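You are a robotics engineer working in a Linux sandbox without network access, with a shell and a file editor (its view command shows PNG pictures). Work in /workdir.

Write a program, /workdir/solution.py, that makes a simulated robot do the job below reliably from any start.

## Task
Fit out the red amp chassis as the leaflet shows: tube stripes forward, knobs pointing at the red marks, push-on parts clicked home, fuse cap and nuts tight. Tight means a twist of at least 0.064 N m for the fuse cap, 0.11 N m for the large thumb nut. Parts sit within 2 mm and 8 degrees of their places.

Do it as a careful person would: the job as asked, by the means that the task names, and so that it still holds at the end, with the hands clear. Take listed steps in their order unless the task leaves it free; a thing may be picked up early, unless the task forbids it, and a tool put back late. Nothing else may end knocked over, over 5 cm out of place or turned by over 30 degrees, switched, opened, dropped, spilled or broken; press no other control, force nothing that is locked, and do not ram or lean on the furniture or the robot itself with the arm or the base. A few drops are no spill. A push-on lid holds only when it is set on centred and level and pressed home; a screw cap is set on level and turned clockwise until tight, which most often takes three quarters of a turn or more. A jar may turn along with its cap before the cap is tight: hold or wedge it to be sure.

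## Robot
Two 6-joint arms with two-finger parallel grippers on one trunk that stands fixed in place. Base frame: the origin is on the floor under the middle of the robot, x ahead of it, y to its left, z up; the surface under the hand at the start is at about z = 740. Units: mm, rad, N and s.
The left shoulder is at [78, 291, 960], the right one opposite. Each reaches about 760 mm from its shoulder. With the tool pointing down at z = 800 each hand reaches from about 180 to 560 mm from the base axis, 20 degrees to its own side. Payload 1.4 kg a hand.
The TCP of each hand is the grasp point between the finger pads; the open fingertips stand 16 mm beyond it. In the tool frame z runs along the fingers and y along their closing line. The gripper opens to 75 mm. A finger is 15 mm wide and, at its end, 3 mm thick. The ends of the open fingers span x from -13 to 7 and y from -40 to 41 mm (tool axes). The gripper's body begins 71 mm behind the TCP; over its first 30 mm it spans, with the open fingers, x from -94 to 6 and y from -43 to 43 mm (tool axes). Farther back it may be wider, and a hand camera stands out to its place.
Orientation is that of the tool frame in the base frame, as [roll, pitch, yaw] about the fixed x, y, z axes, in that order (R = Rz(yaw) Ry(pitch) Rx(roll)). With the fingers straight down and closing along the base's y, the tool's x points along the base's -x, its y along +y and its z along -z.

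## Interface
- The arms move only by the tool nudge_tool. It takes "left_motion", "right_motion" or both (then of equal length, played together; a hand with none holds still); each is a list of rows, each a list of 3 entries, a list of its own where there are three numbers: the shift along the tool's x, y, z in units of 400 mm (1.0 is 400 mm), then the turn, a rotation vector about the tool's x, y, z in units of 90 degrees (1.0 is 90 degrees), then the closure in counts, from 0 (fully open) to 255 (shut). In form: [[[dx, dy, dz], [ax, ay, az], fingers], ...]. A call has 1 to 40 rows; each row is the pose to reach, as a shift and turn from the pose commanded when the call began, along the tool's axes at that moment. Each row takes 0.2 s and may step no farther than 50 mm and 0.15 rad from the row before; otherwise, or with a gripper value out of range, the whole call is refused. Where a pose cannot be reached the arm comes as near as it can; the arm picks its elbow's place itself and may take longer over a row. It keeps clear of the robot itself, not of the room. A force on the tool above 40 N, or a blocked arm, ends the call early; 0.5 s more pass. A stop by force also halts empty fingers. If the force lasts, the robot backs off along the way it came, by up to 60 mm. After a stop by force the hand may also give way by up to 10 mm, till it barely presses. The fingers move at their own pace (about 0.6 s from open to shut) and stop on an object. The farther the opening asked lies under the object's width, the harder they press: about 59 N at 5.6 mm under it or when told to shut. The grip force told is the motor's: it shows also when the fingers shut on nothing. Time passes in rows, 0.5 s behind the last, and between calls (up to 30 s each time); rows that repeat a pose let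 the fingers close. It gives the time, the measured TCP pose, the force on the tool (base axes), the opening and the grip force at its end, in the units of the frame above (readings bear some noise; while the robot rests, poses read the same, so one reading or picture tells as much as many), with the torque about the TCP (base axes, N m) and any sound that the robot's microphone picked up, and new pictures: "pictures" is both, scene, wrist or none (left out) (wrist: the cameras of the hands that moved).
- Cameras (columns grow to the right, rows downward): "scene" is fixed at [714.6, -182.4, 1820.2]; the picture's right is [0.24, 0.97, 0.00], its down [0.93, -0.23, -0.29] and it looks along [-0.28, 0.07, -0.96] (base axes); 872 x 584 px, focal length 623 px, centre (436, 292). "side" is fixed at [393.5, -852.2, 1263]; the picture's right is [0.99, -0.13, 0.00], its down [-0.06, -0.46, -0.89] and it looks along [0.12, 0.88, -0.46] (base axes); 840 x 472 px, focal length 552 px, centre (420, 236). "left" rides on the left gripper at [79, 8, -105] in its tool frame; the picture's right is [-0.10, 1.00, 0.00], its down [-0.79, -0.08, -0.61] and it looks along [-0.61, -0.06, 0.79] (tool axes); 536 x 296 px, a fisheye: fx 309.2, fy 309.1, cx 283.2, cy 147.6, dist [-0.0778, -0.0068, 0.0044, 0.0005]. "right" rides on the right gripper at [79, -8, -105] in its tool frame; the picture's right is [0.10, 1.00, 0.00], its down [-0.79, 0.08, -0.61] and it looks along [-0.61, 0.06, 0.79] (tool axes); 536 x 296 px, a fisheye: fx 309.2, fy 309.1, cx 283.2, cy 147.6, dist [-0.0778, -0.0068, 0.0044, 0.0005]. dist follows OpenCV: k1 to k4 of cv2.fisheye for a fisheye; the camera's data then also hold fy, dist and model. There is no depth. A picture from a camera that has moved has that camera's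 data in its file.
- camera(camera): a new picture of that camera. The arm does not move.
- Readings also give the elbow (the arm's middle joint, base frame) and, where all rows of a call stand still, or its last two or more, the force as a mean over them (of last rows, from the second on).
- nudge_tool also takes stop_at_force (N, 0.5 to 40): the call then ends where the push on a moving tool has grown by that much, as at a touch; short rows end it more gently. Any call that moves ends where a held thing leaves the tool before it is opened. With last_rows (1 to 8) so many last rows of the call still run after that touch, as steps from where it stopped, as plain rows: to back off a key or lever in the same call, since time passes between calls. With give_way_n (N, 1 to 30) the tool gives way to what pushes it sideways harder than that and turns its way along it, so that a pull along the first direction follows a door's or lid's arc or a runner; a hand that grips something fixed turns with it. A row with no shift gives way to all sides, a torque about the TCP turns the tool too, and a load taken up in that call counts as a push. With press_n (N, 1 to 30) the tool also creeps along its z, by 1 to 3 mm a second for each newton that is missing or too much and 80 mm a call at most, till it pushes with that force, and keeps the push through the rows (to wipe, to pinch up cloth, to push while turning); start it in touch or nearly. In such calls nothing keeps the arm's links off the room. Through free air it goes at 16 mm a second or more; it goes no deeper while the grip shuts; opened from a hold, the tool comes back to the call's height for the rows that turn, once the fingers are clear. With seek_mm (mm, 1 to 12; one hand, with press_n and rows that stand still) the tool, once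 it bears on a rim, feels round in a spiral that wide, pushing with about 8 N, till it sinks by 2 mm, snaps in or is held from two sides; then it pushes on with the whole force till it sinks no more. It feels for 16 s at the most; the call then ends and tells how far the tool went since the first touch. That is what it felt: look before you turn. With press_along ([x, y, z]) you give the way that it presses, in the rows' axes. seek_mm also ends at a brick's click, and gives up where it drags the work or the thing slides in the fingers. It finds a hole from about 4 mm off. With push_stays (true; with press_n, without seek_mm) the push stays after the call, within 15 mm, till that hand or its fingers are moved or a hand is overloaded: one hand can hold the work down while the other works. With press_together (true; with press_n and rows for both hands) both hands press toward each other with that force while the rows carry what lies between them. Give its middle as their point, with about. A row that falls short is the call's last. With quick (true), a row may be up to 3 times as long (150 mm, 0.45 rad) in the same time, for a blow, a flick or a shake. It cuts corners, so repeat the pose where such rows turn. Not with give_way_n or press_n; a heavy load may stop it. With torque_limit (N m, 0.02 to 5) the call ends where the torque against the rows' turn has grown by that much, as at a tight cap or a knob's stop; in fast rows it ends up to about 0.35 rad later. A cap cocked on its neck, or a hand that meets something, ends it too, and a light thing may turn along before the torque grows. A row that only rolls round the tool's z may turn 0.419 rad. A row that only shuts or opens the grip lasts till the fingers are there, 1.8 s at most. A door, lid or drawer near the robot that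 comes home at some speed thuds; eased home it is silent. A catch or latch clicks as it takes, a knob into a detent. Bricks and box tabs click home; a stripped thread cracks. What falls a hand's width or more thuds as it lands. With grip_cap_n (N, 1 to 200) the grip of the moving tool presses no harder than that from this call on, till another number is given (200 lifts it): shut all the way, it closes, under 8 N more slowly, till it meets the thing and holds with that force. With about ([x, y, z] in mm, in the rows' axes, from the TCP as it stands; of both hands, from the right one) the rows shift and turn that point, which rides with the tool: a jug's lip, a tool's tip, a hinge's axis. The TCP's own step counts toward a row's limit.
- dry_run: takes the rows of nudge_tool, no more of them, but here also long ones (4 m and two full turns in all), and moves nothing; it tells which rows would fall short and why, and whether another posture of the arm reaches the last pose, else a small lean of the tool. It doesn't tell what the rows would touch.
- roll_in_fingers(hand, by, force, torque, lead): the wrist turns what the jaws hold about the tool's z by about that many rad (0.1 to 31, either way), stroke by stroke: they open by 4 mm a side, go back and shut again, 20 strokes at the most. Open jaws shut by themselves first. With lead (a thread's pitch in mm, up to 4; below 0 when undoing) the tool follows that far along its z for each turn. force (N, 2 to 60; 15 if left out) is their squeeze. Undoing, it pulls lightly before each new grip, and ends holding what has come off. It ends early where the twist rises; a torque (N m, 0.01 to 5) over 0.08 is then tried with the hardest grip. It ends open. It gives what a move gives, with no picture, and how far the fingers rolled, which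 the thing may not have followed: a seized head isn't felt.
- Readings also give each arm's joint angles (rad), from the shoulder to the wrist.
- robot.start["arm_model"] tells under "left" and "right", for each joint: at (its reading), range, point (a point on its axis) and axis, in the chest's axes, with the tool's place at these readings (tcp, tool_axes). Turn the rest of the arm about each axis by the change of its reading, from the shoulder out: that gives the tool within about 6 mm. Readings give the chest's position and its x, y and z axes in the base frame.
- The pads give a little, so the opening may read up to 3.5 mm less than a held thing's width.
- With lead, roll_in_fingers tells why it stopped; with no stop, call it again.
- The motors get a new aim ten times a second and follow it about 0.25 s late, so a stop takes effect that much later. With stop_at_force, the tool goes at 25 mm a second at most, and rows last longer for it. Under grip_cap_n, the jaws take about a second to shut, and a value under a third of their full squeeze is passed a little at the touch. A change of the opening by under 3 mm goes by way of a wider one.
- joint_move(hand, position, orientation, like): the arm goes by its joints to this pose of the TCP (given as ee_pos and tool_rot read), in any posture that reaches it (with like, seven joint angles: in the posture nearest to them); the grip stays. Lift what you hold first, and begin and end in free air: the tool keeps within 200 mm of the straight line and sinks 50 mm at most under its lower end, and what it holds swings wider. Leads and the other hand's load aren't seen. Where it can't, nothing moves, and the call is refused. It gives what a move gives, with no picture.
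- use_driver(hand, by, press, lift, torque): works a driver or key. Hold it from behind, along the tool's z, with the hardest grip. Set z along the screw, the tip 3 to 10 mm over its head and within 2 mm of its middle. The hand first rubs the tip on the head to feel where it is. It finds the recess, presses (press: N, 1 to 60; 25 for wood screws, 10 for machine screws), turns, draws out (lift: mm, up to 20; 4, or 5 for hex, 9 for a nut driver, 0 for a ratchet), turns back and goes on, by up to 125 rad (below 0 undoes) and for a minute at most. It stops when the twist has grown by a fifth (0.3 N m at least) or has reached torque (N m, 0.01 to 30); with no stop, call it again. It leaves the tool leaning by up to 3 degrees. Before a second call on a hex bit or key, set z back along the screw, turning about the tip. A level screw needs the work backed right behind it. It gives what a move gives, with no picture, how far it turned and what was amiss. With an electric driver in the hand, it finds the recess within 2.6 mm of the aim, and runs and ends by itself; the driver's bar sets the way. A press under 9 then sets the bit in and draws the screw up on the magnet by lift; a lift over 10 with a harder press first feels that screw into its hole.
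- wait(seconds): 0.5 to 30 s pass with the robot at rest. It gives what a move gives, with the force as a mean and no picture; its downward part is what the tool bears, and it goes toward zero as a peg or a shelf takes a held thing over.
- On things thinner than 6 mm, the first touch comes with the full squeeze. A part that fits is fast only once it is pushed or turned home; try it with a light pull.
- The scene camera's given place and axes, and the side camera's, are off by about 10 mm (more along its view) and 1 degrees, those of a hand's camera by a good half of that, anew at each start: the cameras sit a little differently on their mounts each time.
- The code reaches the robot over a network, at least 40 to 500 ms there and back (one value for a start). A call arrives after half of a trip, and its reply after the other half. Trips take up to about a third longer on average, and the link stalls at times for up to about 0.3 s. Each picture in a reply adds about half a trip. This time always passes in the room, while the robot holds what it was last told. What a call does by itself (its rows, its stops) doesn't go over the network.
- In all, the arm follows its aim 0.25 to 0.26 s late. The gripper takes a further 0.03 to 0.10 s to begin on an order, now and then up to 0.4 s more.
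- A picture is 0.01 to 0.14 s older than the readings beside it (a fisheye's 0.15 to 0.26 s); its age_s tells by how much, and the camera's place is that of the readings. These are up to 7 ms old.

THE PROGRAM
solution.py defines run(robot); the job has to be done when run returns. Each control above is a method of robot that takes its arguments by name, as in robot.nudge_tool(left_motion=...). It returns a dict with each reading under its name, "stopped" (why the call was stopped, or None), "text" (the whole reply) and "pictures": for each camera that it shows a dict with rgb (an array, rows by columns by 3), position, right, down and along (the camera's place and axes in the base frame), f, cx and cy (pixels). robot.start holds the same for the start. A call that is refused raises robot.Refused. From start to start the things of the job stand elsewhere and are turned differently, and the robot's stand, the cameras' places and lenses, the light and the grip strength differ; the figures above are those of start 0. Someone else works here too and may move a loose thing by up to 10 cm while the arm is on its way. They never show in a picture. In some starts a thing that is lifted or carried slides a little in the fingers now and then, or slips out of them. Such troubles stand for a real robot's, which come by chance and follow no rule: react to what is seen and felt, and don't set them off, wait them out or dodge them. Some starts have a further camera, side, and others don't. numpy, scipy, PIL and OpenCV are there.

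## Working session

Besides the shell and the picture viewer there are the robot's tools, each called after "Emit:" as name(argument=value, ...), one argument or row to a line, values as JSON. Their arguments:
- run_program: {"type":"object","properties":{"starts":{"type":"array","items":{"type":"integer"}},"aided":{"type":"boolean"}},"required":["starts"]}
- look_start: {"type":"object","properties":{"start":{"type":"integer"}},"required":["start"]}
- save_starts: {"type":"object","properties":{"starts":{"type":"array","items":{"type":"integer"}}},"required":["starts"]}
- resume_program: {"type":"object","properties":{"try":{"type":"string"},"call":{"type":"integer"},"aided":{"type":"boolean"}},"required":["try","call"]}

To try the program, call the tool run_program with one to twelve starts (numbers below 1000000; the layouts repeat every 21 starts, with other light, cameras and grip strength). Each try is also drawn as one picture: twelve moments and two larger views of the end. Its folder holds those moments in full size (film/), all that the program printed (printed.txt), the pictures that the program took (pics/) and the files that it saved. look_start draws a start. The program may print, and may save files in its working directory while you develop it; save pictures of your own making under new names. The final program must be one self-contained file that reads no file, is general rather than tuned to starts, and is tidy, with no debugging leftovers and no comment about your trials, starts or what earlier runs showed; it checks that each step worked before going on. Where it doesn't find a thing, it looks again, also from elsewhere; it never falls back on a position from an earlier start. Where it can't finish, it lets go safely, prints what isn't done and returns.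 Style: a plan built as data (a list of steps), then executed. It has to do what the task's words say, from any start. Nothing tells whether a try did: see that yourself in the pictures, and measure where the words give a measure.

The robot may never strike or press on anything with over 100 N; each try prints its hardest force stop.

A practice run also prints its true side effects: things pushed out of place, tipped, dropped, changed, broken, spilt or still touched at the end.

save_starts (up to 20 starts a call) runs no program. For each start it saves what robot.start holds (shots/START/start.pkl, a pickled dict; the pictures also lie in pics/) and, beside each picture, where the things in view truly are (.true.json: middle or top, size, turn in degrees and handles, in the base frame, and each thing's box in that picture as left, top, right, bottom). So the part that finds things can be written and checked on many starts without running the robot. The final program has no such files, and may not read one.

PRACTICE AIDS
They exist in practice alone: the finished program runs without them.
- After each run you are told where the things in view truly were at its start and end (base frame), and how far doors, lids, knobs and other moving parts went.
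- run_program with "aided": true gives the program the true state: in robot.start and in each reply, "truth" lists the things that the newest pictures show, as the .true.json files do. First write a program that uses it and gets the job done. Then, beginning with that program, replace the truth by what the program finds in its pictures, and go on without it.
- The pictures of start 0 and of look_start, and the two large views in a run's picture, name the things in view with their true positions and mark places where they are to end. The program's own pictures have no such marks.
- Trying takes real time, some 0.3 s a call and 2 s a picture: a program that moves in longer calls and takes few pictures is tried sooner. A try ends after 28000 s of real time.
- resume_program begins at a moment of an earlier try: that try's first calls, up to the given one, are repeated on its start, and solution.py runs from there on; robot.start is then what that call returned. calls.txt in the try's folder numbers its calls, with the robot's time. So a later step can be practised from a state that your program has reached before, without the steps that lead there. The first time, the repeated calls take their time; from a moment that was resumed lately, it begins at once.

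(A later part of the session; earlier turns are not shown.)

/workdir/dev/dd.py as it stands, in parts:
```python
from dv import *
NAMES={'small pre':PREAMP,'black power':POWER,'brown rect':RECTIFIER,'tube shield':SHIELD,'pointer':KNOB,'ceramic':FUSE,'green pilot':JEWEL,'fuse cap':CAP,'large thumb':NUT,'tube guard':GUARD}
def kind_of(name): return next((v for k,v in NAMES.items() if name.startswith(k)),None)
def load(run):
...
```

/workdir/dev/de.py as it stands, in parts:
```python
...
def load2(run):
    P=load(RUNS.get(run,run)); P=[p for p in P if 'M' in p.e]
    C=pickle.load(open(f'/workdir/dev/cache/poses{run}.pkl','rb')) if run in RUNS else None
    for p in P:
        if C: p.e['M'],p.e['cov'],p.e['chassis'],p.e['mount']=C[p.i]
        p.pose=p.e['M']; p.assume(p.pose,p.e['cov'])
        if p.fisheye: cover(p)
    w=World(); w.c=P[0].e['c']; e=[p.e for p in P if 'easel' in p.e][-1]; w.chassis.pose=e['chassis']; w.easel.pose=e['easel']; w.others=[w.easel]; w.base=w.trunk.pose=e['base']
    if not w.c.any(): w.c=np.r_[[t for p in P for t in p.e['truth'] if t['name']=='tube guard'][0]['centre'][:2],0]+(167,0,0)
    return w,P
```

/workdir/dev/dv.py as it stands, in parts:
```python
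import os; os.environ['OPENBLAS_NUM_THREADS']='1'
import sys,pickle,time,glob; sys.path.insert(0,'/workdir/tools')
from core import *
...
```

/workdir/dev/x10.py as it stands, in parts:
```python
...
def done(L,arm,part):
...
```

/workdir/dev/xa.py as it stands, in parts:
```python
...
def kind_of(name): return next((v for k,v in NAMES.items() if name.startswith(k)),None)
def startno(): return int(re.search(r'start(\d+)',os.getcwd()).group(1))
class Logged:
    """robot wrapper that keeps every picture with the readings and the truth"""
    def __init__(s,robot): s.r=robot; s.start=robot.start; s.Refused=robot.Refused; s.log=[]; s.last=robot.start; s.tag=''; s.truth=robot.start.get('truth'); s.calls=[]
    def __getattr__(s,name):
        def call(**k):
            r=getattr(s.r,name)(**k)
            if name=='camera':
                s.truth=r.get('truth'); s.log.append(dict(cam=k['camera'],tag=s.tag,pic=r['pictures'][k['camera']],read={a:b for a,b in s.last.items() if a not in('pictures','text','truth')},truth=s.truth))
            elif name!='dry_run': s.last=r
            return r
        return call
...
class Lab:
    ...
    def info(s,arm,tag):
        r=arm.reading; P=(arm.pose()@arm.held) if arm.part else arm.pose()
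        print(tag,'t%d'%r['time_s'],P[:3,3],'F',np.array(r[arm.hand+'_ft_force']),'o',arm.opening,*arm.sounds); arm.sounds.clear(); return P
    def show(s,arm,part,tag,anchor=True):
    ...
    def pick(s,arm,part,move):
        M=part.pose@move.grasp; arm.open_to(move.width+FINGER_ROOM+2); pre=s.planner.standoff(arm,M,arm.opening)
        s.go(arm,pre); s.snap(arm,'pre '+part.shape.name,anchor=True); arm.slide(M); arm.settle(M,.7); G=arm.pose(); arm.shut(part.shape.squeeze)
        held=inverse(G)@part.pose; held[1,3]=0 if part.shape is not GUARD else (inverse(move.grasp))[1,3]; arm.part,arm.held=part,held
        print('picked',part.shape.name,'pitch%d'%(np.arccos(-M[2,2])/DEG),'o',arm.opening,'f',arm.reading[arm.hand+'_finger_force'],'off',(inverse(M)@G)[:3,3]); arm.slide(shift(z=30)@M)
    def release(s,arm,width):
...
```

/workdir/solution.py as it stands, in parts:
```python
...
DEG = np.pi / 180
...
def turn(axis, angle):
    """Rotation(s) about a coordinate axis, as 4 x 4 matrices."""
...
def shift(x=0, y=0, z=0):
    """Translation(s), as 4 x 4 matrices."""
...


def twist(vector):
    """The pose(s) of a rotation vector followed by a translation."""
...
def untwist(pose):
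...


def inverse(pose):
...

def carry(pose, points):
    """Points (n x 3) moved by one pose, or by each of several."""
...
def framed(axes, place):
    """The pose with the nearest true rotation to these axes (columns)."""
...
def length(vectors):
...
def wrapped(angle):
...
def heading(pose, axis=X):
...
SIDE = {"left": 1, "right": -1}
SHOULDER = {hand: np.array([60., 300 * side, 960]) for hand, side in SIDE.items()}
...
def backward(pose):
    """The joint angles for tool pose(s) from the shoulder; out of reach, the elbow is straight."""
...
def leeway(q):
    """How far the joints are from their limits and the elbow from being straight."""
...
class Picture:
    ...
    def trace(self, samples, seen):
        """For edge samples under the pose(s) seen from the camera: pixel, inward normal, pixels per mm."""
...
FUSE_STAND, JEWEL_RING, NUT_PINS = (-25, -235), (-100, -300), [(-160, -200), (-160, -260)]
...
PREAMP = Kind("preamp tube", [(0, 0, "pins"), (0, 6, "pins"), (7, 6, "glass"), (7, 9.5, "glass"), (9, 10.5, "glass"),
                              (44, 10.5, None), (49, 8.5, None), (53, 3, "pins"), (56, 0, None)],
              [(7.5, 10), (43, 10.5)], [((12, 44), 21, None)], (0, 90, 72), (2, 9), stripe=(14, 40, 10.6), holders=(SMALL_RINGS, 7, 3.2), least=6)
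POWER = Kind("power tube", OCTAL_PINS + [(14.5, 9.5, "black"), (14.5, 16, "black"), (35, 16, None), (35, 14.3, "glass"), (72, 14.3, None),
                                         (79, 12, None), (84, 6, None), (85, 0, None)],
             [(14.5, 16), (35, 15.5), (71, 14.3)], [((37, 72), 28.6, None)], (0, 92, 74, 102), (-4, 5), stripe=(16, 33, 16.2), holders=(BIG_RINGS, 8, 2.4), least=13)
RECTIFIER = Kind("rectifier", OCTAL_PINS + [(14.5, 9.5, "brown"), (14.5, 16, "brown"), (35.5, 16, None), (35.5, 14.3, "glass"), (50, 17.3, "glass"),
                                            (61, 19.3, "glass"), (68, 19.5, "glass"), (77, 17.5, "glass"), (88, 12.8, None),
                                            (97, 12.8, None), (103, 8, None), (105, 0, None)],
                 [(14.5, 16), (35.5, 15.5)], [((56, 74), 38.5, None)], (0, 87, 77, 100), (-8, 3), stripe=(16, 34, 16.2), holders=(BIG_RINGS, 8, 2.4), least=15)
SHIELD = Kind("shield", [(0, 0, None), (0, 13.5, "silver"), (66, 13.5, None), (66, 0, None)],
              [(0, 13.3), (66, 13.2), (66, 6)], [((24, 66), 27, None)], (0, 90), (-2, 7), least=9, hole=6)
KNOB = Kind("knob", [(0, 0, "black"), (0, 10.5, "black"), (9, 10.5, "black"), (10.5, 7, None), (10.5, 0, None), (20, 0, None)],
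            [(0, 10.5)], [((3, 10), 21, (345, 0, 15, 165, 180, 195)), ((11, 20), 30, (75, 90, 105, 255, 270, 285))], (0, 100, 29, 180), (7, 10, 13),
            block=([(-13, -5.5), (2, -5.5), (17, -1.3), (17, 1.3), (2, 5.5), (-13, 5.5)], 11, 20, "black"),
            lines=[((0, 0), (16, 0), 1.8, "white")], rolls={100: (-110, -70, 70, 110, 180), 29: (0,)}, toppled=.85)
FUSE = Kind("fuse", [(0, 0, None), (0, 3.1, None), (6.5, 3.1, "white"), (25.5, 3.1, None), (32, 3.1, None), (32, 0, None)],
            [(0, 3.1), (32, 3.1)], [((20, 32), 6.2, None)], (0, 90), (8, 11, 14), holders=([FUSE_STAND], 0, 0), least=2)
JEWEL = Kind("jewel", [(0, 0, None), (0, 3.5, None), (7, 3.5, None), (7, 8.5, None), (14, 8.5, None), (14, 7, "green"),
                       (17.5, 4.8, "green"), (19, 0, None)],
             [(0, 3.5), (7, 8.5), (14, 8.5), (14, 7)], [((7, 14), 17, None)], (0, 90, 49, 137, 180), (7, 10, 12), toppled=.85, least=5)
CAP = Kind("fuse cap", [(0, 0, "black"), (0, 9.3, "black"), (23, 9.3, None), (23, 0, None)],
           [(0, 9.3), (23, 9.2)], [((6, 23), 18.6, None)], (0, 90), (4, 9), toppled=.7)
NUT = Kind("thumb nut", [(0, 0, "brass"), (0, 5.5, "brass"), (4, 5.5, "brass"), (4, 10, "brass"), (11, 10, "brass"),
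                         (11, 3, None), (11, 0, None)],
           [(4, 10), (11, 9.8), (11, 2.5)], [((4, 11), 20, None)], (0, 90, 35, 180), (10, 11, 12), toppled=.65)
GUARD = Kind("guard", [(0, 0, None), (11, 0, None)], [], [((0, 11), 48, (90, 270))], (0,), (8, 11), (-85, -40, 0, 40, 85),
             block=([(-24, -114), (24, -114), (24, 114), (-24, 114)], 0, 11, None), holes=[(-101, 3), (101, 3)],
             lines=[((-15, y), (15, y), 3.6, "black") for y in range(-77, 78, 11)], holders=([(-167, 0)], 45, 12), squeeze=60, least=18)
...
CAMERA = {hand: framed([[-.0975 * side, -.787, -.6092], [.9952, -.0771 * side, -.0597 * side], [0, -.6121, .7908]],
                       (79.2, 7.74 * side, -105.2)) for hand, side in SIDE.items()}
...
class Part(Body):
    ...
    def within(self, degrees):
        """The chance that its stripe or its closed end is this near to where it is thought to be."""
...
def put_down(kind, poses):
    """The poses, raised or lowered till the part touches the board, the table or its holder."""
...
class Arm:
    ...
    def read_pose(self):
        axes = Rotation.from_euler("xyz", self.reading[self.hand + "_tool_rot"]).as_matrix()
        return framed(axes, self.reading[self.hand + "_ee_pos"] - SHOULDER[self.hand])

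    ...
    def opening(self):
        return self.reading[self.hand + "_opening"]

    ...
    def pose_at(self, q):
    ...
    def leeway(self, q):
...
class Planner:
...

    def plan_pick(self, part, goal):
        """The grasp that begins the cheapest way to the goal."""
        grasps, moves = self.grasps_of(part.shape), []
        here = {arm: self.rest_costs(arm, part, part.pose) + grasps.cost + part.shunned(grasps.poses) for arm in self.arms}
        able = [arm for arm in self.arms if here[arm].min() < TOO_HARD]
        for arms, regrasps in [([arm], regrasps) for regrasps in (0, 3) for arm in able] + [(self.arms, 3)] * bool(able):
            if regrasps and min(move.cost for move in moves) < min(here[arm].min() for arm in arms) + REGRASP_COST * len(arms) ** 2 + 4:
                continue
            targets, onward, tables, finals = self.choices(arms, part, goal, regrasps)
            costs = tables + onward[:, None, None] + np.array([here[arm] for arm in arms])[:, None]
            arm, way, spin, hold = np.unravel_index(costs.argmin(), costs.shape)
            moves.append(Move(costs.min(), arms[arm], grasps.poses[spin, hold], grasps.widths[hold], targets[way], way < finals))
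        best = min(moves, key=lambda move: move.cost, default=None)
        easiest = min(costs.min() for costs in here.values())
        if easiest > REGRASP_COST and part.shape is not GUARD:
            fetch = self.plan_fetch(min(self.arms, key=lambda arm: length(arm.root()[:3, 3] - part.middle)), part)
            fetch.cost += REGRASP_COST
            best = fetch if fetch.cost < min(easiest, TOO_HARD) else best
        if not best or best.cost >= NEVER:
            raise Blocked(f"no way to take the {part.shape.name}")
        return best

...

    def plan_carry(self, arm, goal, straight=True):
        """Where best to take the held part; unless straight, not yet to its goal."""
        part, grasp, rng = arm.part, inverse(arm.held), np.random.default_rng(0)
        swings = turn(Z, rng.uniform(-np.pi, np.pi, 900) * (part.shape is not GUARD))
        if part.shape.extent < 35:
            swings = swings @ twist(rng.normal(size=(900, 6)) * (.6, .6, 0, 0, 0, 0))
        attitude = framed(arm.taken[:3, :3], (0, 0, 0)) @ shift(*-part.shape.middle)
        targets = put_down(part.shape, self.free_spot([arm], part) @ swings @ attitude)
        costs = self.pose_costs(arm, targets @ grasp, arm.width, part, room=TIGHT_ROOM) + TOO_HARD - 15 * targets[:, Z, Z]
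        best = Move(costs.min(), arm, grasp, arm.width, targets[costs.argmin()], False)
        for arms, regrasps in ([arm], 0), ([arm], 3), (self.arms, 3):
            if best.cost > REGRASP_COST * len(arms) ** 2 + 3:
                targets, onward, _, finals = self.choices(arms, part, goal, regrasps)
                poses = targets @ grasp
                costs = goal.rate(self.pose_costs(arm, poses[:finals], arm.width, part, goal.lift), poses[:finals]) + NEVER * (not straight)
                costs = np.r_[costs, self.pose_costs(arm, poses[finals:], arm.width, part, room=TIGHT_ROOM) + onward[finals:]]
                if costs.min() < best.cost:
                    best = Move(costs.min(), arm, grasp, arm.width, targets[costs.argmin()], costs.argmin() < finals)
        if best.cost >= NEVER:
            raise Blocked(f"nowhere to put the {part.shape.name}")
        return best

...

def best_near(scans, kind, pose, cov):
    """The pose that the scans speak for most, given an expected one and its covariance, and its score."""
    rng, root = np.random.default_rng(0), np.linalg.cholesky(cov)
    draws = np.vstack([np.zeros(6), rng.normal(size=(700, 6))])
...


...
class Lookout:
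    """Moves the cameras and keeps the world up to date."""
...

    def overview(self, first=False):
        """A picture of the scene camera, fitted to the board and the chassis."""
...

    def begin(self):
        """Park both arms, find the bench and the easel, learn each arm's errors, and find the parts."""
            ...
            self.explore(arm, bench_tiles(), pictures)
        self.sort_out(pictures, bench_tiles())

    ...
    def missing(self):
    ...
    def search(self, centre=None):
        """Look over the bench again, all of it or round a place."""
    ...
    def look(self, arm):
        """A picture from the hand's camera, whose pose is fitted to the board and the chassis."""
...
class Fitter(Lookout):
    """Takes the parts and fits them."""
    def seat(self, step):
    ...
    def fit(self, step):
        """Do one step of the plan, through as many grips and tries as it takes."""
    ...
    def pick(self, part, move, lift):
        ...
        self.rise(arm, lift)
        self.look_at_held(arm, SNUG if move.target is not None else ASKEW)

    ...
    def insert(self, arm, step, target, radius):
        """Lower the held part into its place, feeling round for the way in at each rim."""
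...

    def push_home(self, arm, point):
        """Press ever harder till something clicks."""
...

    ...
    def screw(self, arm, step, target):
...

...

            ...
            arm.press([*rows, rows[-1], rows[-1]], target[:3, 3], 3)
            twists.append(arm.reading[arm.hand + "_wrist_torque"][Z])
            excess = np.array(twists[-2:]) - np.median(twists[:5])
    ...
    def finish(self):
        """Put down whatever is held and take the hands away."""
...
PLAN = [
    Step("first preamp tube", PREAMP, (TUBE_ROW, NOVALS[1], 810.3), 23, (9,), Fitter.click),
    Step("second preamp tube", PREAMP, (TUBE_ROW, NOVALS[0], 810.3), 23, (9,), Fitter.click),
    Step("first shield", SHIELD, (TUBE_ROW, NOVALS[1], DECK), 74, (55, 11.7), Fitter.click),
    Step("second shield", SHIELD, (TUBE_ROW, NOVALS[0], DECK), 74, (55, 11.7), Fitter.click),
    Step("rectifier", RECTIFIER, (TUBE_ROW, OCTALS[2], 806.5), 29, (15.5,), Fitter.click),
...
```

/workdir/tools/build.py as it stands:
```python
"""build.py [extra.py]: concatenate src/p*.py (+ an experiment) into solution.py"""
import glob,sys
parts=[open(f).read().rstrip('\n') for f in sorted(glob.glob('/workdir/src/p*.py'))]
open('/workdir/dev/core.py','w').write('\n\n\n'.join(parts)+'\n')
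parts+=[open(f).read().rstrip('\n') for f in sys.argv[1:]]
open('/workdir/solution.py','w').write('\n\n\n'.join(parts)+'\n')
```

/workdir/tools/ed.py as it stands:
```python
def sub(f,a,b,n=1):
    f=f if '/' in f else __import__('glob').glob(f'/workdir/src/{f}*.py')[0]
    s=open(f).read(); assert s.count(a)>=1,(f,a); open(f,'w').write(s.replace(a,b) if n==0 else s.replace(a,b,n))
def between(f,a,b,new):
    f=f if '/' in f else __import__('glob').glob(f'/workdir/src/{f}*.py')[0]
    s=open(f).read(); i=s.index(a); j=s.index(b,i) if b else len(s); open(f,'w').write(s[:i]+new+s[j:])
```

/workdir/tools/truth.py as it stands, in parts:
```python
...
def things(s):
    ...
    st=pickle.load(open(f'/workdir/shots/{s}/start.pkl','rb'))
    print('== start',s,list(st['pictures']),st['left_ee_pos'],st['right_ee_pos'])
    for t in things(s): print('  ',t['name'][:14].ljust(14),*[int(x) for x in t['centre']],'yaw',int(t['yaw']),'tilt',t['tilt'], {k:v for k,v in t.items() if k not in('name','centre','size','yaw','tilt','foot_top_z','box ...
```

```bash
cd /workdir && cat > dev/xb.py <<'EOF'
# ---- logging harness (practice only)
import os, pickle, time, sys, traceback, fcntl
np.set_printoptions(suppress=True, precision=1, linewidth=200)
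NAMES={'small pre':PREAMP,'black power':POWER,'brown rect':RECTIFIER,'tube shield':SHIELD,'pointer':KNOB,'ceramic':FUSE,'green pilot':JEWEL,'fuse cap':CAP,'large thumb':NUT,'tube guard':GUARD}
def kind_of(name): return next((v for k,v in NAMES.items() if name.startswith(k)),None)
def startno(): return int(re.search(r'start(\d+)',os.getcwd()).group(1))
def tpose(t,c):
    k=kind_of(t['name']); return shift(*(np.array(t['centre'])-c))@turn(Z,(t['yaw']+90)*DEG)@turn(Y,t['tilt']*DEG*(t['tilt']>4))@shift(z=-k.height/2)
ROBOT=None
def stack():
    f=sys._getframe(2); names=[]
    while f:
        n=f.f_code.co_name
        if n in('run','_run'): break
        if n not in('wrapper','call','<lambda>','<listcomp>','send','take','picture'): names.append(n)
        f=f.f_back
    return names[::-1]
def note(*a):
    R=ROBOT; R.trace.write('%4d %4.0fs '%(R.n,R.last['time_s'])+' '.join(('%.2f'%x if isinstance(x,(float,np.floating)) else str(x)) for x in a)+'\n'); R.trace.flush()
class Logged:
    """robot wrapper that keeps every picture with the readings and the truth"""
    def __init__(s,robot):
        global ROBOT; ROBOT=s
        s.r=robot; s.start=robot.start; s.Refused=robot.Refused; s.last=robot.start; s.truth=robot.start.get('truth') or []; s.n=0; s.entry=None; s.count=0
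        g=[t for t in s.truth if t['name']=='tube guard']; s.c=np.r_[g[0]['centre'][:2],0]+(167,0,0) if g else np.zeros(3)
        s.trace=open('trace.txt','w'); s.file=open('log.pkl','wb'); s.calls=open('moves.txt','w')
    def __getattr__(s,name):
        def call(**k):
            r=getattr(s.r,name)(**k); s.n+=1
            if name=='camera':
                s.flush(); s.truth=r.get('truth') or []; s.count+=1
                s.entry=dict(i=s.count-1,cam=k['camera'],tag='/'.join(stack()),pic=dict(r['pictures'][k['camera']]),n=s.n,c=s.c,read={a:b for a,b in s.last.items() if a not in('pictures','text','truth','arm_model')},truth=s.truth)
            elif name!='dry_run':
                s.last=r; h='left' if 'left_motion' in k or k.get('hand')=='left' else 'right'; heard=re.findall(r'heard:[^\n]*',r['text'])
                s.calls.write('%d %.0f %s %s rows%d pos%s F%s T%s open%.1f grip%.0f %s %s\n'%(s.n,r['time_s'],h[0],'/'.join(stack()[-3:]),len(k.get(h+'_motion',[])),r[h+'_ee_pos'],r[h+'_ft_force'],r[h+'_wrist_torque'],r[h+'_opening'],r[h+'_finger_force'],heard or '',r['stopped'] or '')); s.calls.flush()
                if heard or r['stopped']: note('   !!','/'.join(stack()[-3:]),heard,r['stopped'] or '')
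            return r
        return call
    def flush(s):
        if s.entry: pickle.dump(s.entry,s.file); s.file.flush(); s.entry=None
def told(pose,kind):
    m=carry(pose,[kind.middle])[0]; return '%s%s t%.0f y%.0f'%(kind.name,m,np.arccos(np.clip(pose[Z,Z],-1,1))/DEG,heading(pose,X if abs(pose[Z,Z])>.9 else Z)/DEG)
def versus(part):
    R=ROBOT; T=[t for t in R.truth if kind_of(t['name']) is part.shape]; s=told(part.pose,part.shape)+(' p%.2f/%.2f'%(part.within(22),part.within(5)) if len(part.odds)>1 else '')
    if not T: return s
    t=min(T,key=lambda t:length(np.array(t['centre'])-R.c-part.middle))
    return s+' | true-est %s t%.0f y%.0f'%(np.array(t['centre'])-R.c-part.middle,t['tilt'],wrapped((t['yaw']+90)*DEG)/DEG)
def after(owner,name):
    def deco(f):
        old=getattr(owner,name) if owner else globals()[name]
        def wrapper(*a,**k):
            r=old(*a,**k)
            try: f(r,*a,**k)
            except Exception: note('LOGGER',traceback.format_exc())
            return r
        setattr(owner,name,wrapper) if owner else globals().__setitem__(name,wrapper)
    return deco
@after(Lookout,'look')
def _(p,s,arm):
    w=s.world; p.i=ROBOT.entry['i']; ROBOT.entry.update(M=p.pose,cov=p.cov,guess=p.guess,covered=np.packbits(p.covered),mount=arm.mount,held=arm.held,holding=arm.part and w.parts.index(arm.part),chassis=w.chassis.pose,easel=w.easel.pose,base=w.base,errors=arm.errors,
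        parts=[(b.shape.name,b.pose,b.fitted) for b in w.parts]); d=untwist(inverse(p.guess)@p.pose)
    note('  pic',p.i,arm.hand,'/'.join(ROBOT.entry['tag'].split('/')[-3:-1]),'moved %.1fdeg %.1fmm'%(length(d[:3])/DEG,length(d[3:])),'chassis',w.chassis.pose[:2,3],'%.1f'%(heading(w.chassis.pose)/DEG))
@after(Lookout,'overview')
def _(p,s,*a,**k): ROBOT.entry.update(M=p.pose,cov=p.cov,chassis=s.world.chassis.pose); note('  pic',ROBOT.entry['i'],'overview')
@after(Lookout,'sort_out')
def _(r,s,*a): note('sorted; missing',[k.name for k in s.missing()],'; '.join('%s %.0f'%(told(p.pose,p.shape),p.score) for p in s.world.parts if not p.fitted))
@after(Lookout,'inspect')
def _(r,s,part,*a): note('inspected',told(part.pose,part.shape),'->',r and versus(r)+' score %.0f'%r.score)
@after(None,'best_near')
def _(r,scans,kind,pose,cov): d=untwist(inverse(pose)@r[0]); note('    near',stack()[-1],kind.name,'score %.1f'%r[1],d[:3]/DEG,d[3:])
@after(None,'refine')
def _(r,part,*a): note('    refined',stack()[-1],versus(part))
def shown(m,arm): 
    return '%s cost %.1f final %s width %.0f'%(m.arm.hand,m.cost,m.final,m.width)+(' tool pitch %.0f'%(np.arccos(-(m.target@m.grasp)[Z,Z])/DEG)+' to '+str(m.target[:3,3])+' t%.0f'%(np.arccos(np.clip(m.target[Z,Z],-1,1))/DEG) if m.target is not None else ' FETCH')
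@after(Planner,'plan_pick')
def _(m,s,part,goal): note('plan pick',shown(m,None),'grasp at',m.grasp[:3,3],'pick pitch %.0f'%(np.arccos(-(part.pose@m.grasp)[Z,Z])/DEG))
@after(Planner,'plan_carry')
def _(m,s,*a): note('plan carry',shown(m,None))
@after(Fitter,'look_at_held')
def _(r,s,arm,*a): note('   held',arm.held[:3,3],'axis',arm.held[:3,Z]*100,'open %.1f'%arm.opening)
@after(Arm,'shut')
def _(r,arm,f): stack()[-1]=='screw' or note('   shut %.0f N open %.1f'%(f,arm.opening))
@after(Arm,'settle')
def _(r,arm,pose,*a,**k): d=untwist(inverse(arm.pose())@pose); note('   settled',stack()[-1],'%.1fdeg'%(length(d[:3])/DEG),(pose-arm.pose())[:3,3])
@after(Fitter,'height')
def _(r,s,arm,step): note('   height',stack()[-1],float(r),'xy',(arm.pose()@arm.held-s.seat(step))[:2,3])
@after(Fitter,'play')
def _(r,*a): note('   play',float(r))
@after(Arm,'press')
def _(r,arm,rows,point,force):
    d=untwist(inverse(arm.pose())@arm.pose_at(arm.aim)); R=arm.reading
    note('   press',force,'origin',(arm.pose()@arm.held)[:3,3] if arm.part and len(rows)<3 else '','z %.1f'%arm.pose()[Z,3],'lag %.1f'%((arm.pose()[:3,:3]@d[:3])[Z]/DEG),'T %.3f'%R[arm.hand+'_wrist_torque'][Z],'open %.1f grip %.0f'%(arm.opening,R[arm.hand+'_finger_force']),'rows',len(rows))
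def locked(f):
    def wrapper(*a,**k):
        with open('/tmp/heavy%d.lock'%(startno()%2),'w') as lock:
            fcntl.flock(lock,fcntl.LOCK_EX); return f(*a,**k)
    return wrapper
Lookout.sort_out=locked(Lookout.sort_out)
_print=print
def print(*a): note('##',*a); _print(*a) if not str(a[0]).startswith('fitted') else None
def report(t0):
    import resource; ROBOT.flush(); _print('cpu %.0f s, %d pictures, %d calls, %.0f s, %d MB'%(time.process_time()-t0,ROBOT.count,ROBOT.n,ROBOT.last['time_s'],resource.getrusage(0).ru_maxrss/1000))
_run=run
def run(robot):
    t0=time.process_time()
    try: _run(Logged(robot))
    finally: report(t0)
EOF
cat > dev/x12.py <<'EOF'
# subsets of the plan, going on after failures
def run(robot):
    t0=time.process_time(); R=Logged(robot); F=Fitter(R,[s.kind for s in PLAN]); done=[]
    try:
        F.begin()
        for k in SUBSETS.get(startno(),range(len(PLAN))):
            step=PLAN[k]; note('==== step',k,step.name)
            try: F.fit(step); done.append(k); note('fitted')
            except Exception as e:
                print('FAILED',step.name,repr(e)); note(traceback.format_exc())
                try: F.finish()
                except Exception: note(traceback.format_exc())
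        F.finish(); F.overview()
    except Exception as e: print('ENDED',repr(e)); note(traceback.format_exc())
    finally: _print('done',done); report(t0)
SUBSETS={}
EOF
cat > dev/mock.py <<'EOF'
"""kinematics-only stand-in with faked perception results, to catch Python errors: python3 mock.py START [steps]"""
import sys,os,pickle,copy; sys.path.insert(0,'/workdir/tools')
from truth import things
n=int(sys.argv[1]); os.makedirs(f'/tmp/m_start{n}',exist_ok=True); os.chdir(f'/tmp/m_start{n}')
exec(compile(open('/workdir/solution.py').read(),'/workdir/solution.py','exec'))
class Robot:
    class Refused(Exception): pass
    def __init__(s,n):
        s.start=pickle.load(open(f'/workdir/shots/{n%21}/start.pkl','rb')); s.start['truth']=things(n%21); s.r={k:v for k,v in s.start.items() if k!='pictures'}; s.r['stopped']=None; s.r['text']='heard: snap'
        s.M={h:framed(Rotation.from_euler('xyz',s.r[h+'_tool_rot']).as_matrix(),s.r[h+'_ee_pos']) for h in SIDE}; s.n=0; s.seen=set(); s.k=0
    def nudge_tool(s,**k):
        for h in SIDE:
            rows=k.get(h+'_motion')
            if not rows: continue
            assert 1<=len(rows)<=40; P=np.eye(4)
            for d,a,g in rows:
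                E=twist(np.r_[np.array(a)*np.pi/2,np.array(d)*400]); F=untwist(inverse(P)@E); P=E
                assert length(F[3:])<=50 and length(F[:3])<=.15 and 0<=g<=255 and type(g) is int,'row'
            s.M[h]=s.M[h]@E; s.r[h+'_ee_pos']=s.M[h][:3,3].round(1).tolist(); s.r[h+'_tool_rot']=Rotation.from_matrix(s.M[h][:3,:3]).as_euler('xyz').tolist(); s.r[h+'_opening']=75*(1-g/255) if g<255 else WIDTH[0]; s.r['time_s']+=.7+.2*len(rows)
            s.k=s.k+1 if 'screw' in stack() else 0; s.r[h+'_wrist_torque']=[0,0,.3*(s.k>30)]; s.r['text']='heard: snap'*('push_home' in stack())
            if leeway(backward(shift(*-SHOULDER[h])@s.M[h]))<-.02: _print('MOCK unreachable',h,s.M[h][:3,3].round(),stack())
        return dict(s.r)
    def wait(s,**k): return dict(s.r)
    joint_move=roll_in_fingers=wait
    def camera(s,camera):
        p=dict(s.start['pictures'][camera])
        if camera in SIDE:
            C=s.M[camera]@CAMERA[camera]; p.update(position=C[:3,3],right=C[:3,0],down=C[:3,1],along=C[:3,2])
            if s.r[camera+'_opening']<70 or camera in s.seen: p['rgb']=(p['rgb']*0+100+np.random.randint(0,3,p['rgb'].shape)).astype(np.uint8)
            s.seen.add(camera); s.r['time_s']+=1.2
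        return dict(pictures={camera:p},truth=s.start['truth'],text='',stopped=None)
WIDTH=[0]
_fp,_bn,_rf,_cal,_pick,_play,_height=find_parts,best_near,refine,Lookout.calibrate,Fitter.pick,Fitter.play,Fitter.height
def find_parts(scans,wanted,tiles,guesses=()):
    if len(tiles)<50: _fp(scans,wanted,tiles,guesses); return [Part(g.shape,g.pose,None,50) for g in guesses]
    out=[Part(kind_of(t['name']),put_down(kind_of(t['name']),tpose(t,ROBOT.c)),None,50) for t in ROBOT.truth if kind_of(t['name'])]
    for k,xy in (NUT,(-170,-330)),(FUSE,FUSE_STAND):
        if sum(p.shape is k for p in out)<wanted.count(k): out.append(Part(k,put_down(k,shift(*xy)),None,50))
    return out
def best_near(scans,kind,pose,cov): _bn(scans,kind,pose,cov); return pose,50
def refine(part,pics,world,cov):
    pose=part.pose; _rf(part,pics,world,cov); part.pose=pose; part.odds=part.odds*0; part.odds[0]=20
def calibrate(s,arm):
    try: return _cal(s,arm)
    except Lost: arm.sightings=[0]*3; arm.learn=lambda p:None; arm.errors_cov*=1e-3; return [s.look(arm)]*2
def pick(s,part,move,lift): WIDTH[0]=move.width-1; return _pick(s,part,move,lift)
Lookout.calibrate,Fitter.pick,Fitter.play=calibrate,pick,lambda *a:_play(*a)*0
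if len(sys.argv)>2: SUBSETS[n]=eval(sys.argv[2])
run(Robot(n))
EOF
python3 tools/build.py dev/xb.py dev/x12.py && time python3 dev/mock.py 0 "[0,2]" ; tail -40 /tmp/m_start0/trace.txt | cut -c1-220
```

```text
ENDED IndexError('boolean index did not match indexed array along axis 1; size of axis is 13 but size of corresponding boolean axis is 1')
done []
cpu 0 s, 1 pictures, 5 calls, 8 s, 120 MB
   1    0s    !! begin/synchronise ['heard: snap'] 
   5    8s ## ENDED IndexError('boolean index did not match indexed array along axis 1; size of axis is 13 but size of corresponding boolean axis is 1')
   5    8s Traceback (most recent call last):
  File "/workdir/solution.py", line 2436, in run
    F.begin()
    ~~~~~~~^^
  File "/workdir/solution.py", line 1780, in begin
    pictures = [self.overview(first=True)]
                ~~~~~~~~~~~~~^^^^^^^^^^^^
  File "/workdir/solution.py", line 2374, in wrapper
    r=old(*a,**k)
  File "/workdir/solution.py", line 1762, in overview
    slide_roughly([picture], world.chassis, 220, 8, 8)
    ~~~~~~~~~~~~~^^^^^^^^^^^^^^^^^^^^^^^^^^^^^^^^^^^^^
  File "/workdir/solution.py", line 413, in slide_roughly
    samples = samples[samples[:, WIDTH] == 0]
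              ~~~~~~~^^^^^^^^^^^^^^^^^^^^^^^^
IndexError: boolean index did not match indexed array along axis 1; size of axis is 13 but size of corresponding boolean axis is 1

real	0m1.001s
user	0m0.799s
sys	0m0.275s
```

```bash
cd /workdir && sed -i 's/WIDTH\[0\]/GRIPPED[0]/g; s/^WIDTH=/GRIPPED=/' dev/mock.py && grep -nE "^(def|class) (stack|note|told|versus|after|shown|locked|report|kind_of|tpose|things)\b|^(NAMES|ROBOT|SUBSETS|n) ?=" dev/core.py; time python3 dev/mock.py 0 "[0,2]" ; tail -40 /tmp/m_start0/trace.txt | cut -c1-220
```

```text
done [0, 2]
cpu 71 s, 52 pictures, 138 calls, 302 s, 334 MB
  98  220s    height insert -1.97 xy [-0.  0.]
  99  221s    !! click/push_home/press ['heard: snap'] 
  99  221s    press 4 origin [-19.3  97.1 791.8] z 826.1 lag -0.0 T 0.000 open 20.0 grip 0 rows 2
 100  222s    !! fit/click/push_home ['heard: snap'] 
 104  226s   pic 44 left fit/check moved 0.0deg 0.0mm chassis [-0.4 -0.8] 0.1
 107  233s   pic 45 left check/look_closely moved 0.0deg 0.0mm chassis [-0.4 -0.8] 0.1
 107  233s     near best_near preamp tube score -14.1 [-0.1  0.1  0.1] [ 0.2 -0.2  0.4]
 107  233s     refined refine preamp tube[-10.7  89.2 838.3] t0 y162 p0.17/0.03 | true-est [ 40.7 145.8 -58.3] t0 y0
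 107  233s fitted
 107  233s ==== step 2 first shield
 109  238s   pic 46 left inspect/look_closely moved 0.0deg 0.0mm chassis [-0.4 -0.8] 0.1
 111  244s   pic 47 left inspect/look_closely moved 0.0deg 0.0mm chassis [-0.4 -0.8] 0.1
 111  244s     refined refine shield[-137.  418.  773.] t0 y-46 p0.61/0.61 | true-est [0. 0. 0.] t0 y-46
 111  244s inspected shield[-137.  418.  773.] t0 y-46 -> shield[-137.  418.  773.] t0 y-46 p1.00/1.00 | true-est [0. 0. 0.] t0 y-46 score 50
 111  244s plan pick left cost 2.4 final True width 27 tool pitch 10 to [-10.7  89.2 806. ] t0 grasp at [-0.  -0.5 43.2] pick pitch 10
 114  251s   pic 48 left pick/pick moved 0.0deg 0.0mm chassis [-0.4 -0.8] 0.1
 114  251s     near best_near shield score -7.3 [0.  0.  0.1] [ 0.5 -0.6 -0.1]
 114  251s     refined refine shield[-137.  418.  773.] t0 y-46 p1.00/1.00 | true-est [0. 0. 0.] t0 y-46
 116  255s    settled pick 0.0deg [ 0.  0. -0.]
 117  257s    shut 45 N open 26.0
 119  258s   pic 49 left pick/look_at_held moved 0.0deg 0.0mm chassis [-0.4 -0.8] 0.1
 119  258s     near best_near shield score -4.5 [ 1.8  0.1 -0.3] [-0.3  1.4 -0.1]
 119  258s     near best_near shield score -3.1 [13.6 -0.1  0.2] [ 0.1  8.4 -2.5]
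 119  258s     refined refine shield[-137.  418.  803.] t0 y-46 p0.98/0.98 | true-est [  0.   0. -30.] t0 y-46
 119  258s    held [-8.1 -0.  42.5] axis [ 17.4   0.  -98.5] open 26.0
 119  258s plan carry left cost 2.3 final True width 27 tool pitch 10 to [-10.7  89.2 806. ] t0
 121  264s   pic 50 left hover/look_at_held moved 0.0deg 0.0mm chassis [-0.4 -0.8] 0.1
 121  264s     near best_near shield score -5.1 [0.3 0.3 0.3] [-0.5 -0.2  0.1]
 121  264s     near best_near shield score -3.0 [12.8  0.3  0.1] [-0.3  8.8 -0.4]
 121  264s     refined refine shield[-10.7  89.2 913. ] t0 y0 p1.00/1.00 | true-est [-178.3   56.8 -131. ] t0 y-63
 121  264s    held [-8.1 -0.  42.5] axis [ 17.4   0.  -98.5] open 26.0
 123  268s    settled insert 0.0deg [ 0.  -0.   0.1]
 126  278s    height insert 42.94 xy [-0.1 -0. ]
 128  282s    settled insert 0.0deg [ 0.  -0.1  0. ]
 131  292s    height insert -0.31 xy [-0.1 -0. ]
 132  293s    !! click/push_home/press ['heard: snap'] 
 132  293s    press 4 origin [-19.4  97.6 789.1] z 832.2 lag -0.0 T 0.000 open 26.0 grip 0 rows 2
 133  294s    !! fit/click/push_home ['heard: snap'] 
 136  297s fitted
 138  302s   pic 51 overview
real	1m10.808s
user	1m9.687s
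sys	0m1.695s
```

```bash
cd /workdir && sed -i "s/note('    near',stack()\[-1\]/note('    near',stack()[-2]/; s/note('    refined',stack()\[-1\]/note('    refined',stack()[-2]/" dev/xb.py && python3 - <<'EOF'
import re
s=open('/workdir/dev/xb.py').read()
s=s.replace("('wrapper','call','<lambda>','<listcomp>','send','take','picture')","('wrapper','call','<lambda>','<listcomp>','<genexpr>','send','take','picture')")
open('/workdir/dev/xb.py','w').write(s)
EOF
python3 tools/build.py dev/xb.py dev/x12.py && (python3 dev/mock.py 0 "[4,5,7,10]" & python3 dev/mock.py 10 "[11,12,13,14]"; wait); grep -v "pic \|near\|refined\|held\|settled\|press\|!!" /tmp/m_start0/trace.txt /tmp/m_start10/trace.txt | cut -d: -f2- | cut -c1-200 | head -90
```

```text
done [4, 5, 7, 10]
cpu 120 s, 66 pictures, 191 calls, 431 s, 333 MB
FAILED guard ValueError('slice step cannot be zero')
done [11, 12, 14]
cpu 126 s, 70 pictures, 302 calls, 725 s, 334 MB
  78  169s sorted; missing ['dish'] power tube[ 130.  -155.   755.7] t92 y95 50; power tube[ 132.  -265.   782.5] t0 y-4 50; rectifier[ -14.  -353.   772.6] t78 y-126 50; fuse[ -25. -235.  765.] t0 y0
  78  169s ==== step 4 rectifier
  82  184s inspected rectifier[ -14.  -353.   772.6] t78 y-126 -> rectifier[ -14.  -353.   772.6] t78 y-126 p1.00/1.00 | true-est [ 0.   0.  -6.6] t78 y-126 score 50
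  82  184s plan pick right cost 1.7 final True width 38 tool pitch 40 to [ -10.4 -103.8  806.5] t0 grasp at [-4.   0.  65.5] pick pitch 38
  88  200s    shut 45 N open 37.5
  90  201s plan carry right cost 1.7 final True width 38 tool pitch 40 to [ -10.4 -103.8  806.5] t0
  98  227s    height insert 3.42 xy [-0.  -0.1]
 107  240s fitted
 107  240s ==== step 5 first power tube
 111  251s inspected power tube[ 132.  -265.   782.5] t0 y-4 -> power tube[ 132.  -265.   782.5] t0 y-4 p1.00/1.00 | true-est [0.  0.  0.5] t0 y-4 score 50
 111  251s plan pick right cost 1.2 final True width 29 tool pitch 40 to [-10.6   7.2 806.5] t0 grasp at [-0.6 -0.6 54. ] pick pitch 40
 117  263s    shut 45 N open 27.6
 119  264s plan carry right cost 1.2 final True width 29 tool pitch 40 to [-10.6   7.2 806.5] t0
 126  287s    height insert 3.42 xy [-0.1  0. ]
 135  298s fitted
 135  298s ==== step 7 first knob
 140  316s inspected knob[-209.  231.  759.] t0 y-79 -> knob[-209.  231.  759.] t0 y-79 | true-est [0. 0. 0.] t0 y-79 score 50
 140  316s plan pick left cost 5.7 final True width 21 tool pitch 30 to [-68.6 -10.8 807. ] t0 grasp at [-4.8  0.  18.7] pick pitch 30
 146  326s    shut 45 N open 20.0
 148  328s plan carry left cost 2.9 final True width 21 tool pitch 30 to [-68.6 -10.8 807. ] t0
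 155  349s    height insert 0.92 xy [-0.   0.1]
 164  361s fitted
 164  361s ==== step 10 fuse
 170  384s inspected fuse[ -25. -235.  765.] t0 y0 -> fuse[ -25. -235.  765.] t0 y0 | true-est [0. 0. 0.] t0 y0 score 50
 170  384s plan pick right cost 3.1 final True width 6 tool pitch 0 to [ -68.5 -135.8  805. ] t0 grasp at [-1.4 -0.4 40. ] pick pitch 0
 176  396s    shut 45 N open 5.2
 178  398s plan carry right cost 0.7 final True width 6 tool pitch 0 to [ -68.5 -135.8  805. ] t0
 185  420s    height insert 7.02 xy [-0.1 -0. ]
 186  421s    height leave -1.59 xy [-4.2  0.4]
 189  425s fitted
  78  168s sorted; missing ['dish'] power tube[ 121.  -271.   782.5] t0 y-99 50; power tube[ 134.  -332.   782.5] t0 y93 50; rectifier[  78.  -433.   758.8] t87 y-149 50; fuse[ -25. -235.  765.] t0 y0
  78  168s ==== step 11 pilot jewel
  82  181s inspected jewel[  14.  -372.   749.1] t137 y178 -> jewel[  14.  -372.   749.1] t137 y178 | true-est [ 0.   0.  -0.1] t137 y178 score 50
  82  181s plan pick right cost 14.9 final False width 20 FETCH grasp at [-6.7 -1.1  1.5] pick pitch 6
  88  191s    shut 45 N open 19.0
  90  193s plan carry right cost 41.2 final False width 20 tool pitch 48 to [-103.2 -410.6  756.1] t137
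 102  219s inspected jewel[-100.  -405.   749.1] t137 y60 -> jewel[-100.  -405.   749.1] t137 y60 | true-est [114.   33.   -0.1] t137 y178 score 50
 102  219s plan pick right cost 30.1 final False width 17 tool pitch 20 to [-104.8 -413.2  748.5] t90 grasp at [ 0.  10.9  5.4] pick pitch 27
 108  231s    shut 45 N open 16.0
 110  233s plan carry right cost 28.6 final False width 17 tool pitch 20 to [-104.8 -413.2  748.5] t90
 122  253s inspected jewel[-100.1 -405.   748.5] t90 y60 -> jewel[-100.1 -405.   748.5] t90 y60 | true-est [114.1  33.    0.5] t137 y178 score 50
 122  253s plan pick right cost 19.6 final False width 17 tool pitch 31 to [-103.6 -411.2  742.6] t49 grasp at [ 0.  11.3 15.4] pick pitch 10
 128  263s    shut 45 N open 16.0
 130  265s plan carry right cost 18.6 final False width 17 tool pitch 31 to [-103.6 -411.2  742.6] t49
 142  285s inspected jewel[-100.  -405.   748.9] t49 y60 -> jewel[-100.  -405.   748.9] t49 y60 | true-est [114.   33.    0.1] t137 y178 score 50
 142  285s plan pick right cost 10.6 final True width 17 tool pitch 40 to [-68.2 -75.4 807.5] t0 grasp at [ 0.   2.3 21.7] pick pitch 9
 148  295s    shut 45 N open 16.0
 150  297s plan carry right cost 8.6 final True width 17 tool pitch 40 to [-68.2 -75.4 807.5] t0
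 157  319s    height insert -2.07 xy [-0. -0.]
 161  323s    shut 20 N open 16.0
 167  332s fitted
 167  332s ==== step 12 fuse cap
 172  346s inspected fuse cap[ -82.  -196.   760.5] t0 y92 -> fuse cap[ -82.  -196.   760.5] t0 y92 | true-est [ 0.   0.  -0.5] t0 y92 score 50
 172  346s plan pick right cost 6.2 final True width 19 tool pitch 40 to [ -68.1 -135.4  818. ] t0 grasp at [-6.9  0.  20.4] pick pitch 40
 178  359s    shut 45 N open 17.6
 180  361s plan carry right cost 5.7 final True width 19 tool pitch 40 to [ -68.1 -135.4  818. ] t0
 192  389s    play 10.04
 192  389s    height screw -1.99 xy [-0.1  0. ]
 233  536s fitted
 233  536s ==== step 13 guard
 233  536s ## FAILED guard ValueError('slice step cannot be zero')
 233  536s Traceback (most recent call last):
  File "/workdir/solution.py", line 2439, in run
    try: F.fit(step); done.append(k); note('fitted')
         ~~~~~^^^^^^
  File "/workdir/solution.py", line 2027, in fit
    part = self.find(step.kind, part, pictures)
  File "/workdir/solution.py", line 1986, in find
    place, part = part.middle, self.inspect(part, pictures if part is favourite else (), .9 ** attempt)
                               ~~~~~~~~~~~~^^^^^^^^^^^^^^^^^^^^^^^^^^^^^^^^^^^^^^^^^^^^^^^^^^^^^^^^^^^^
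  File "/workdir/solution.py", line 2374, in wrapper
    r=old(*a,**k)
  File "/workdir/solution.py", line 1961, in inspect
    pictures.append(self.look_closely(arm, part, pictures))
                    ~~~~~~~~~~~~~~~~~^^^^^^^^^^^^^^^^^^^^^
  File "/workdir/solution.py", line 1949, in look_closely
    solids, hull = self.world.solids([part]), carry(part.pose, part.shape.hull[::len(part.shape.hull) // 25])
                                                               ~~~~~~~~~~~~~~~^^^^^^^^^^^^^^^^^^^^^^^^^^^^^^
ValueError: slice step cannot be zero

 234  542s ==== step 14 first thumb nut
 239  554s inspected thumb nut[-170.  -330.   754.5] t0 y0 -> thumb nut[-170.  -330.   754.5] t0 y0 | true-est [ 48.  150.   -0.5] t0 y-176 score 50
 239  554s plan pick right cost 7.7 final True width 20 tool pitch 40 to [-10.3  49.7 925.5] t0 grasp at [-1.5 -5.6 18.3] pick pitch 40
 245  568s    shut 45 N open 19.0
 247  569s plan carry right cost 6.0 final True width 20 tool pitch 40 to [-10.3  49.7 925.5] t0
 259  597s    play 9.99
 259  597s    height screw -2.03 xy [-0.1 -0. ]
 300  718s fitted
```

```bash
cd /workdir && PYTHONPATH=tools python3 - <<'EOF'
from ed import *
sub('p8',"part.shape.hull[::len(part.shape.hull) // 25]","part.shape.hull[::len(part.shape.hull) // 30 + 1]")
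EOF
cat > dev/s1.py <<'EOF'
SUBSETS={105:[0,1,2,3],106:[4,5,6],107:[7,8,9],111:[10,11,12],112:[13,14,15],124:[13,14,12],108:[0,2,4],123:[7,11,5]}
EOF
python3 tools/build.py dev/xb.py dev/x12.py dev/s1.py && python3 dev/mock.py 6 "[13]"; grep -v "pic \|near\|refined\|held\|settled\|press\|!!" /tmp/m_start6/trace.txt | cut -c1-200 | tail
```

```text
done [13]
cpu 85 s, 48 pictures, 108 calls, 232 s, 334 MB
  78  171s sorted; missing ['dish'] power tube[  84.  -227.   791.5] t0 y65 50; power tube[ 102.  -283.   791.5] t0 y84 50; rectifier[ -45.  -349.   767.8] t87 y-12 50; fuse[ -25. -235.  765.] t0 y0 5
  78  171s ==== step 13 guard
  82  183s inspected guard[-167.     0.   766.5] t0 y0 -> guard[-167.     0.   766.5] t0 y0 | true-est [ 0.   0.  -0.5] t0 y0 score 50
  82  183s plan pick right cost 0.5 final True width 48 tool pitch 20 to [-10.6 -51.2 914.5] t0 grasp at [-0.  -4.1 12.5] pick pitch 20
  88  193s    shut 60 N open 47.0
  90  195s plan carry right cost 0.3 final True width 48 tool pitch 20 to [-10.6 -51.2 914.5] t0
  97  214s    height insert -1.96 xy [-0. -0.]
  99  215s    height leave -8.98 xy [-4.  -2.8]
 106  226s fitted
```

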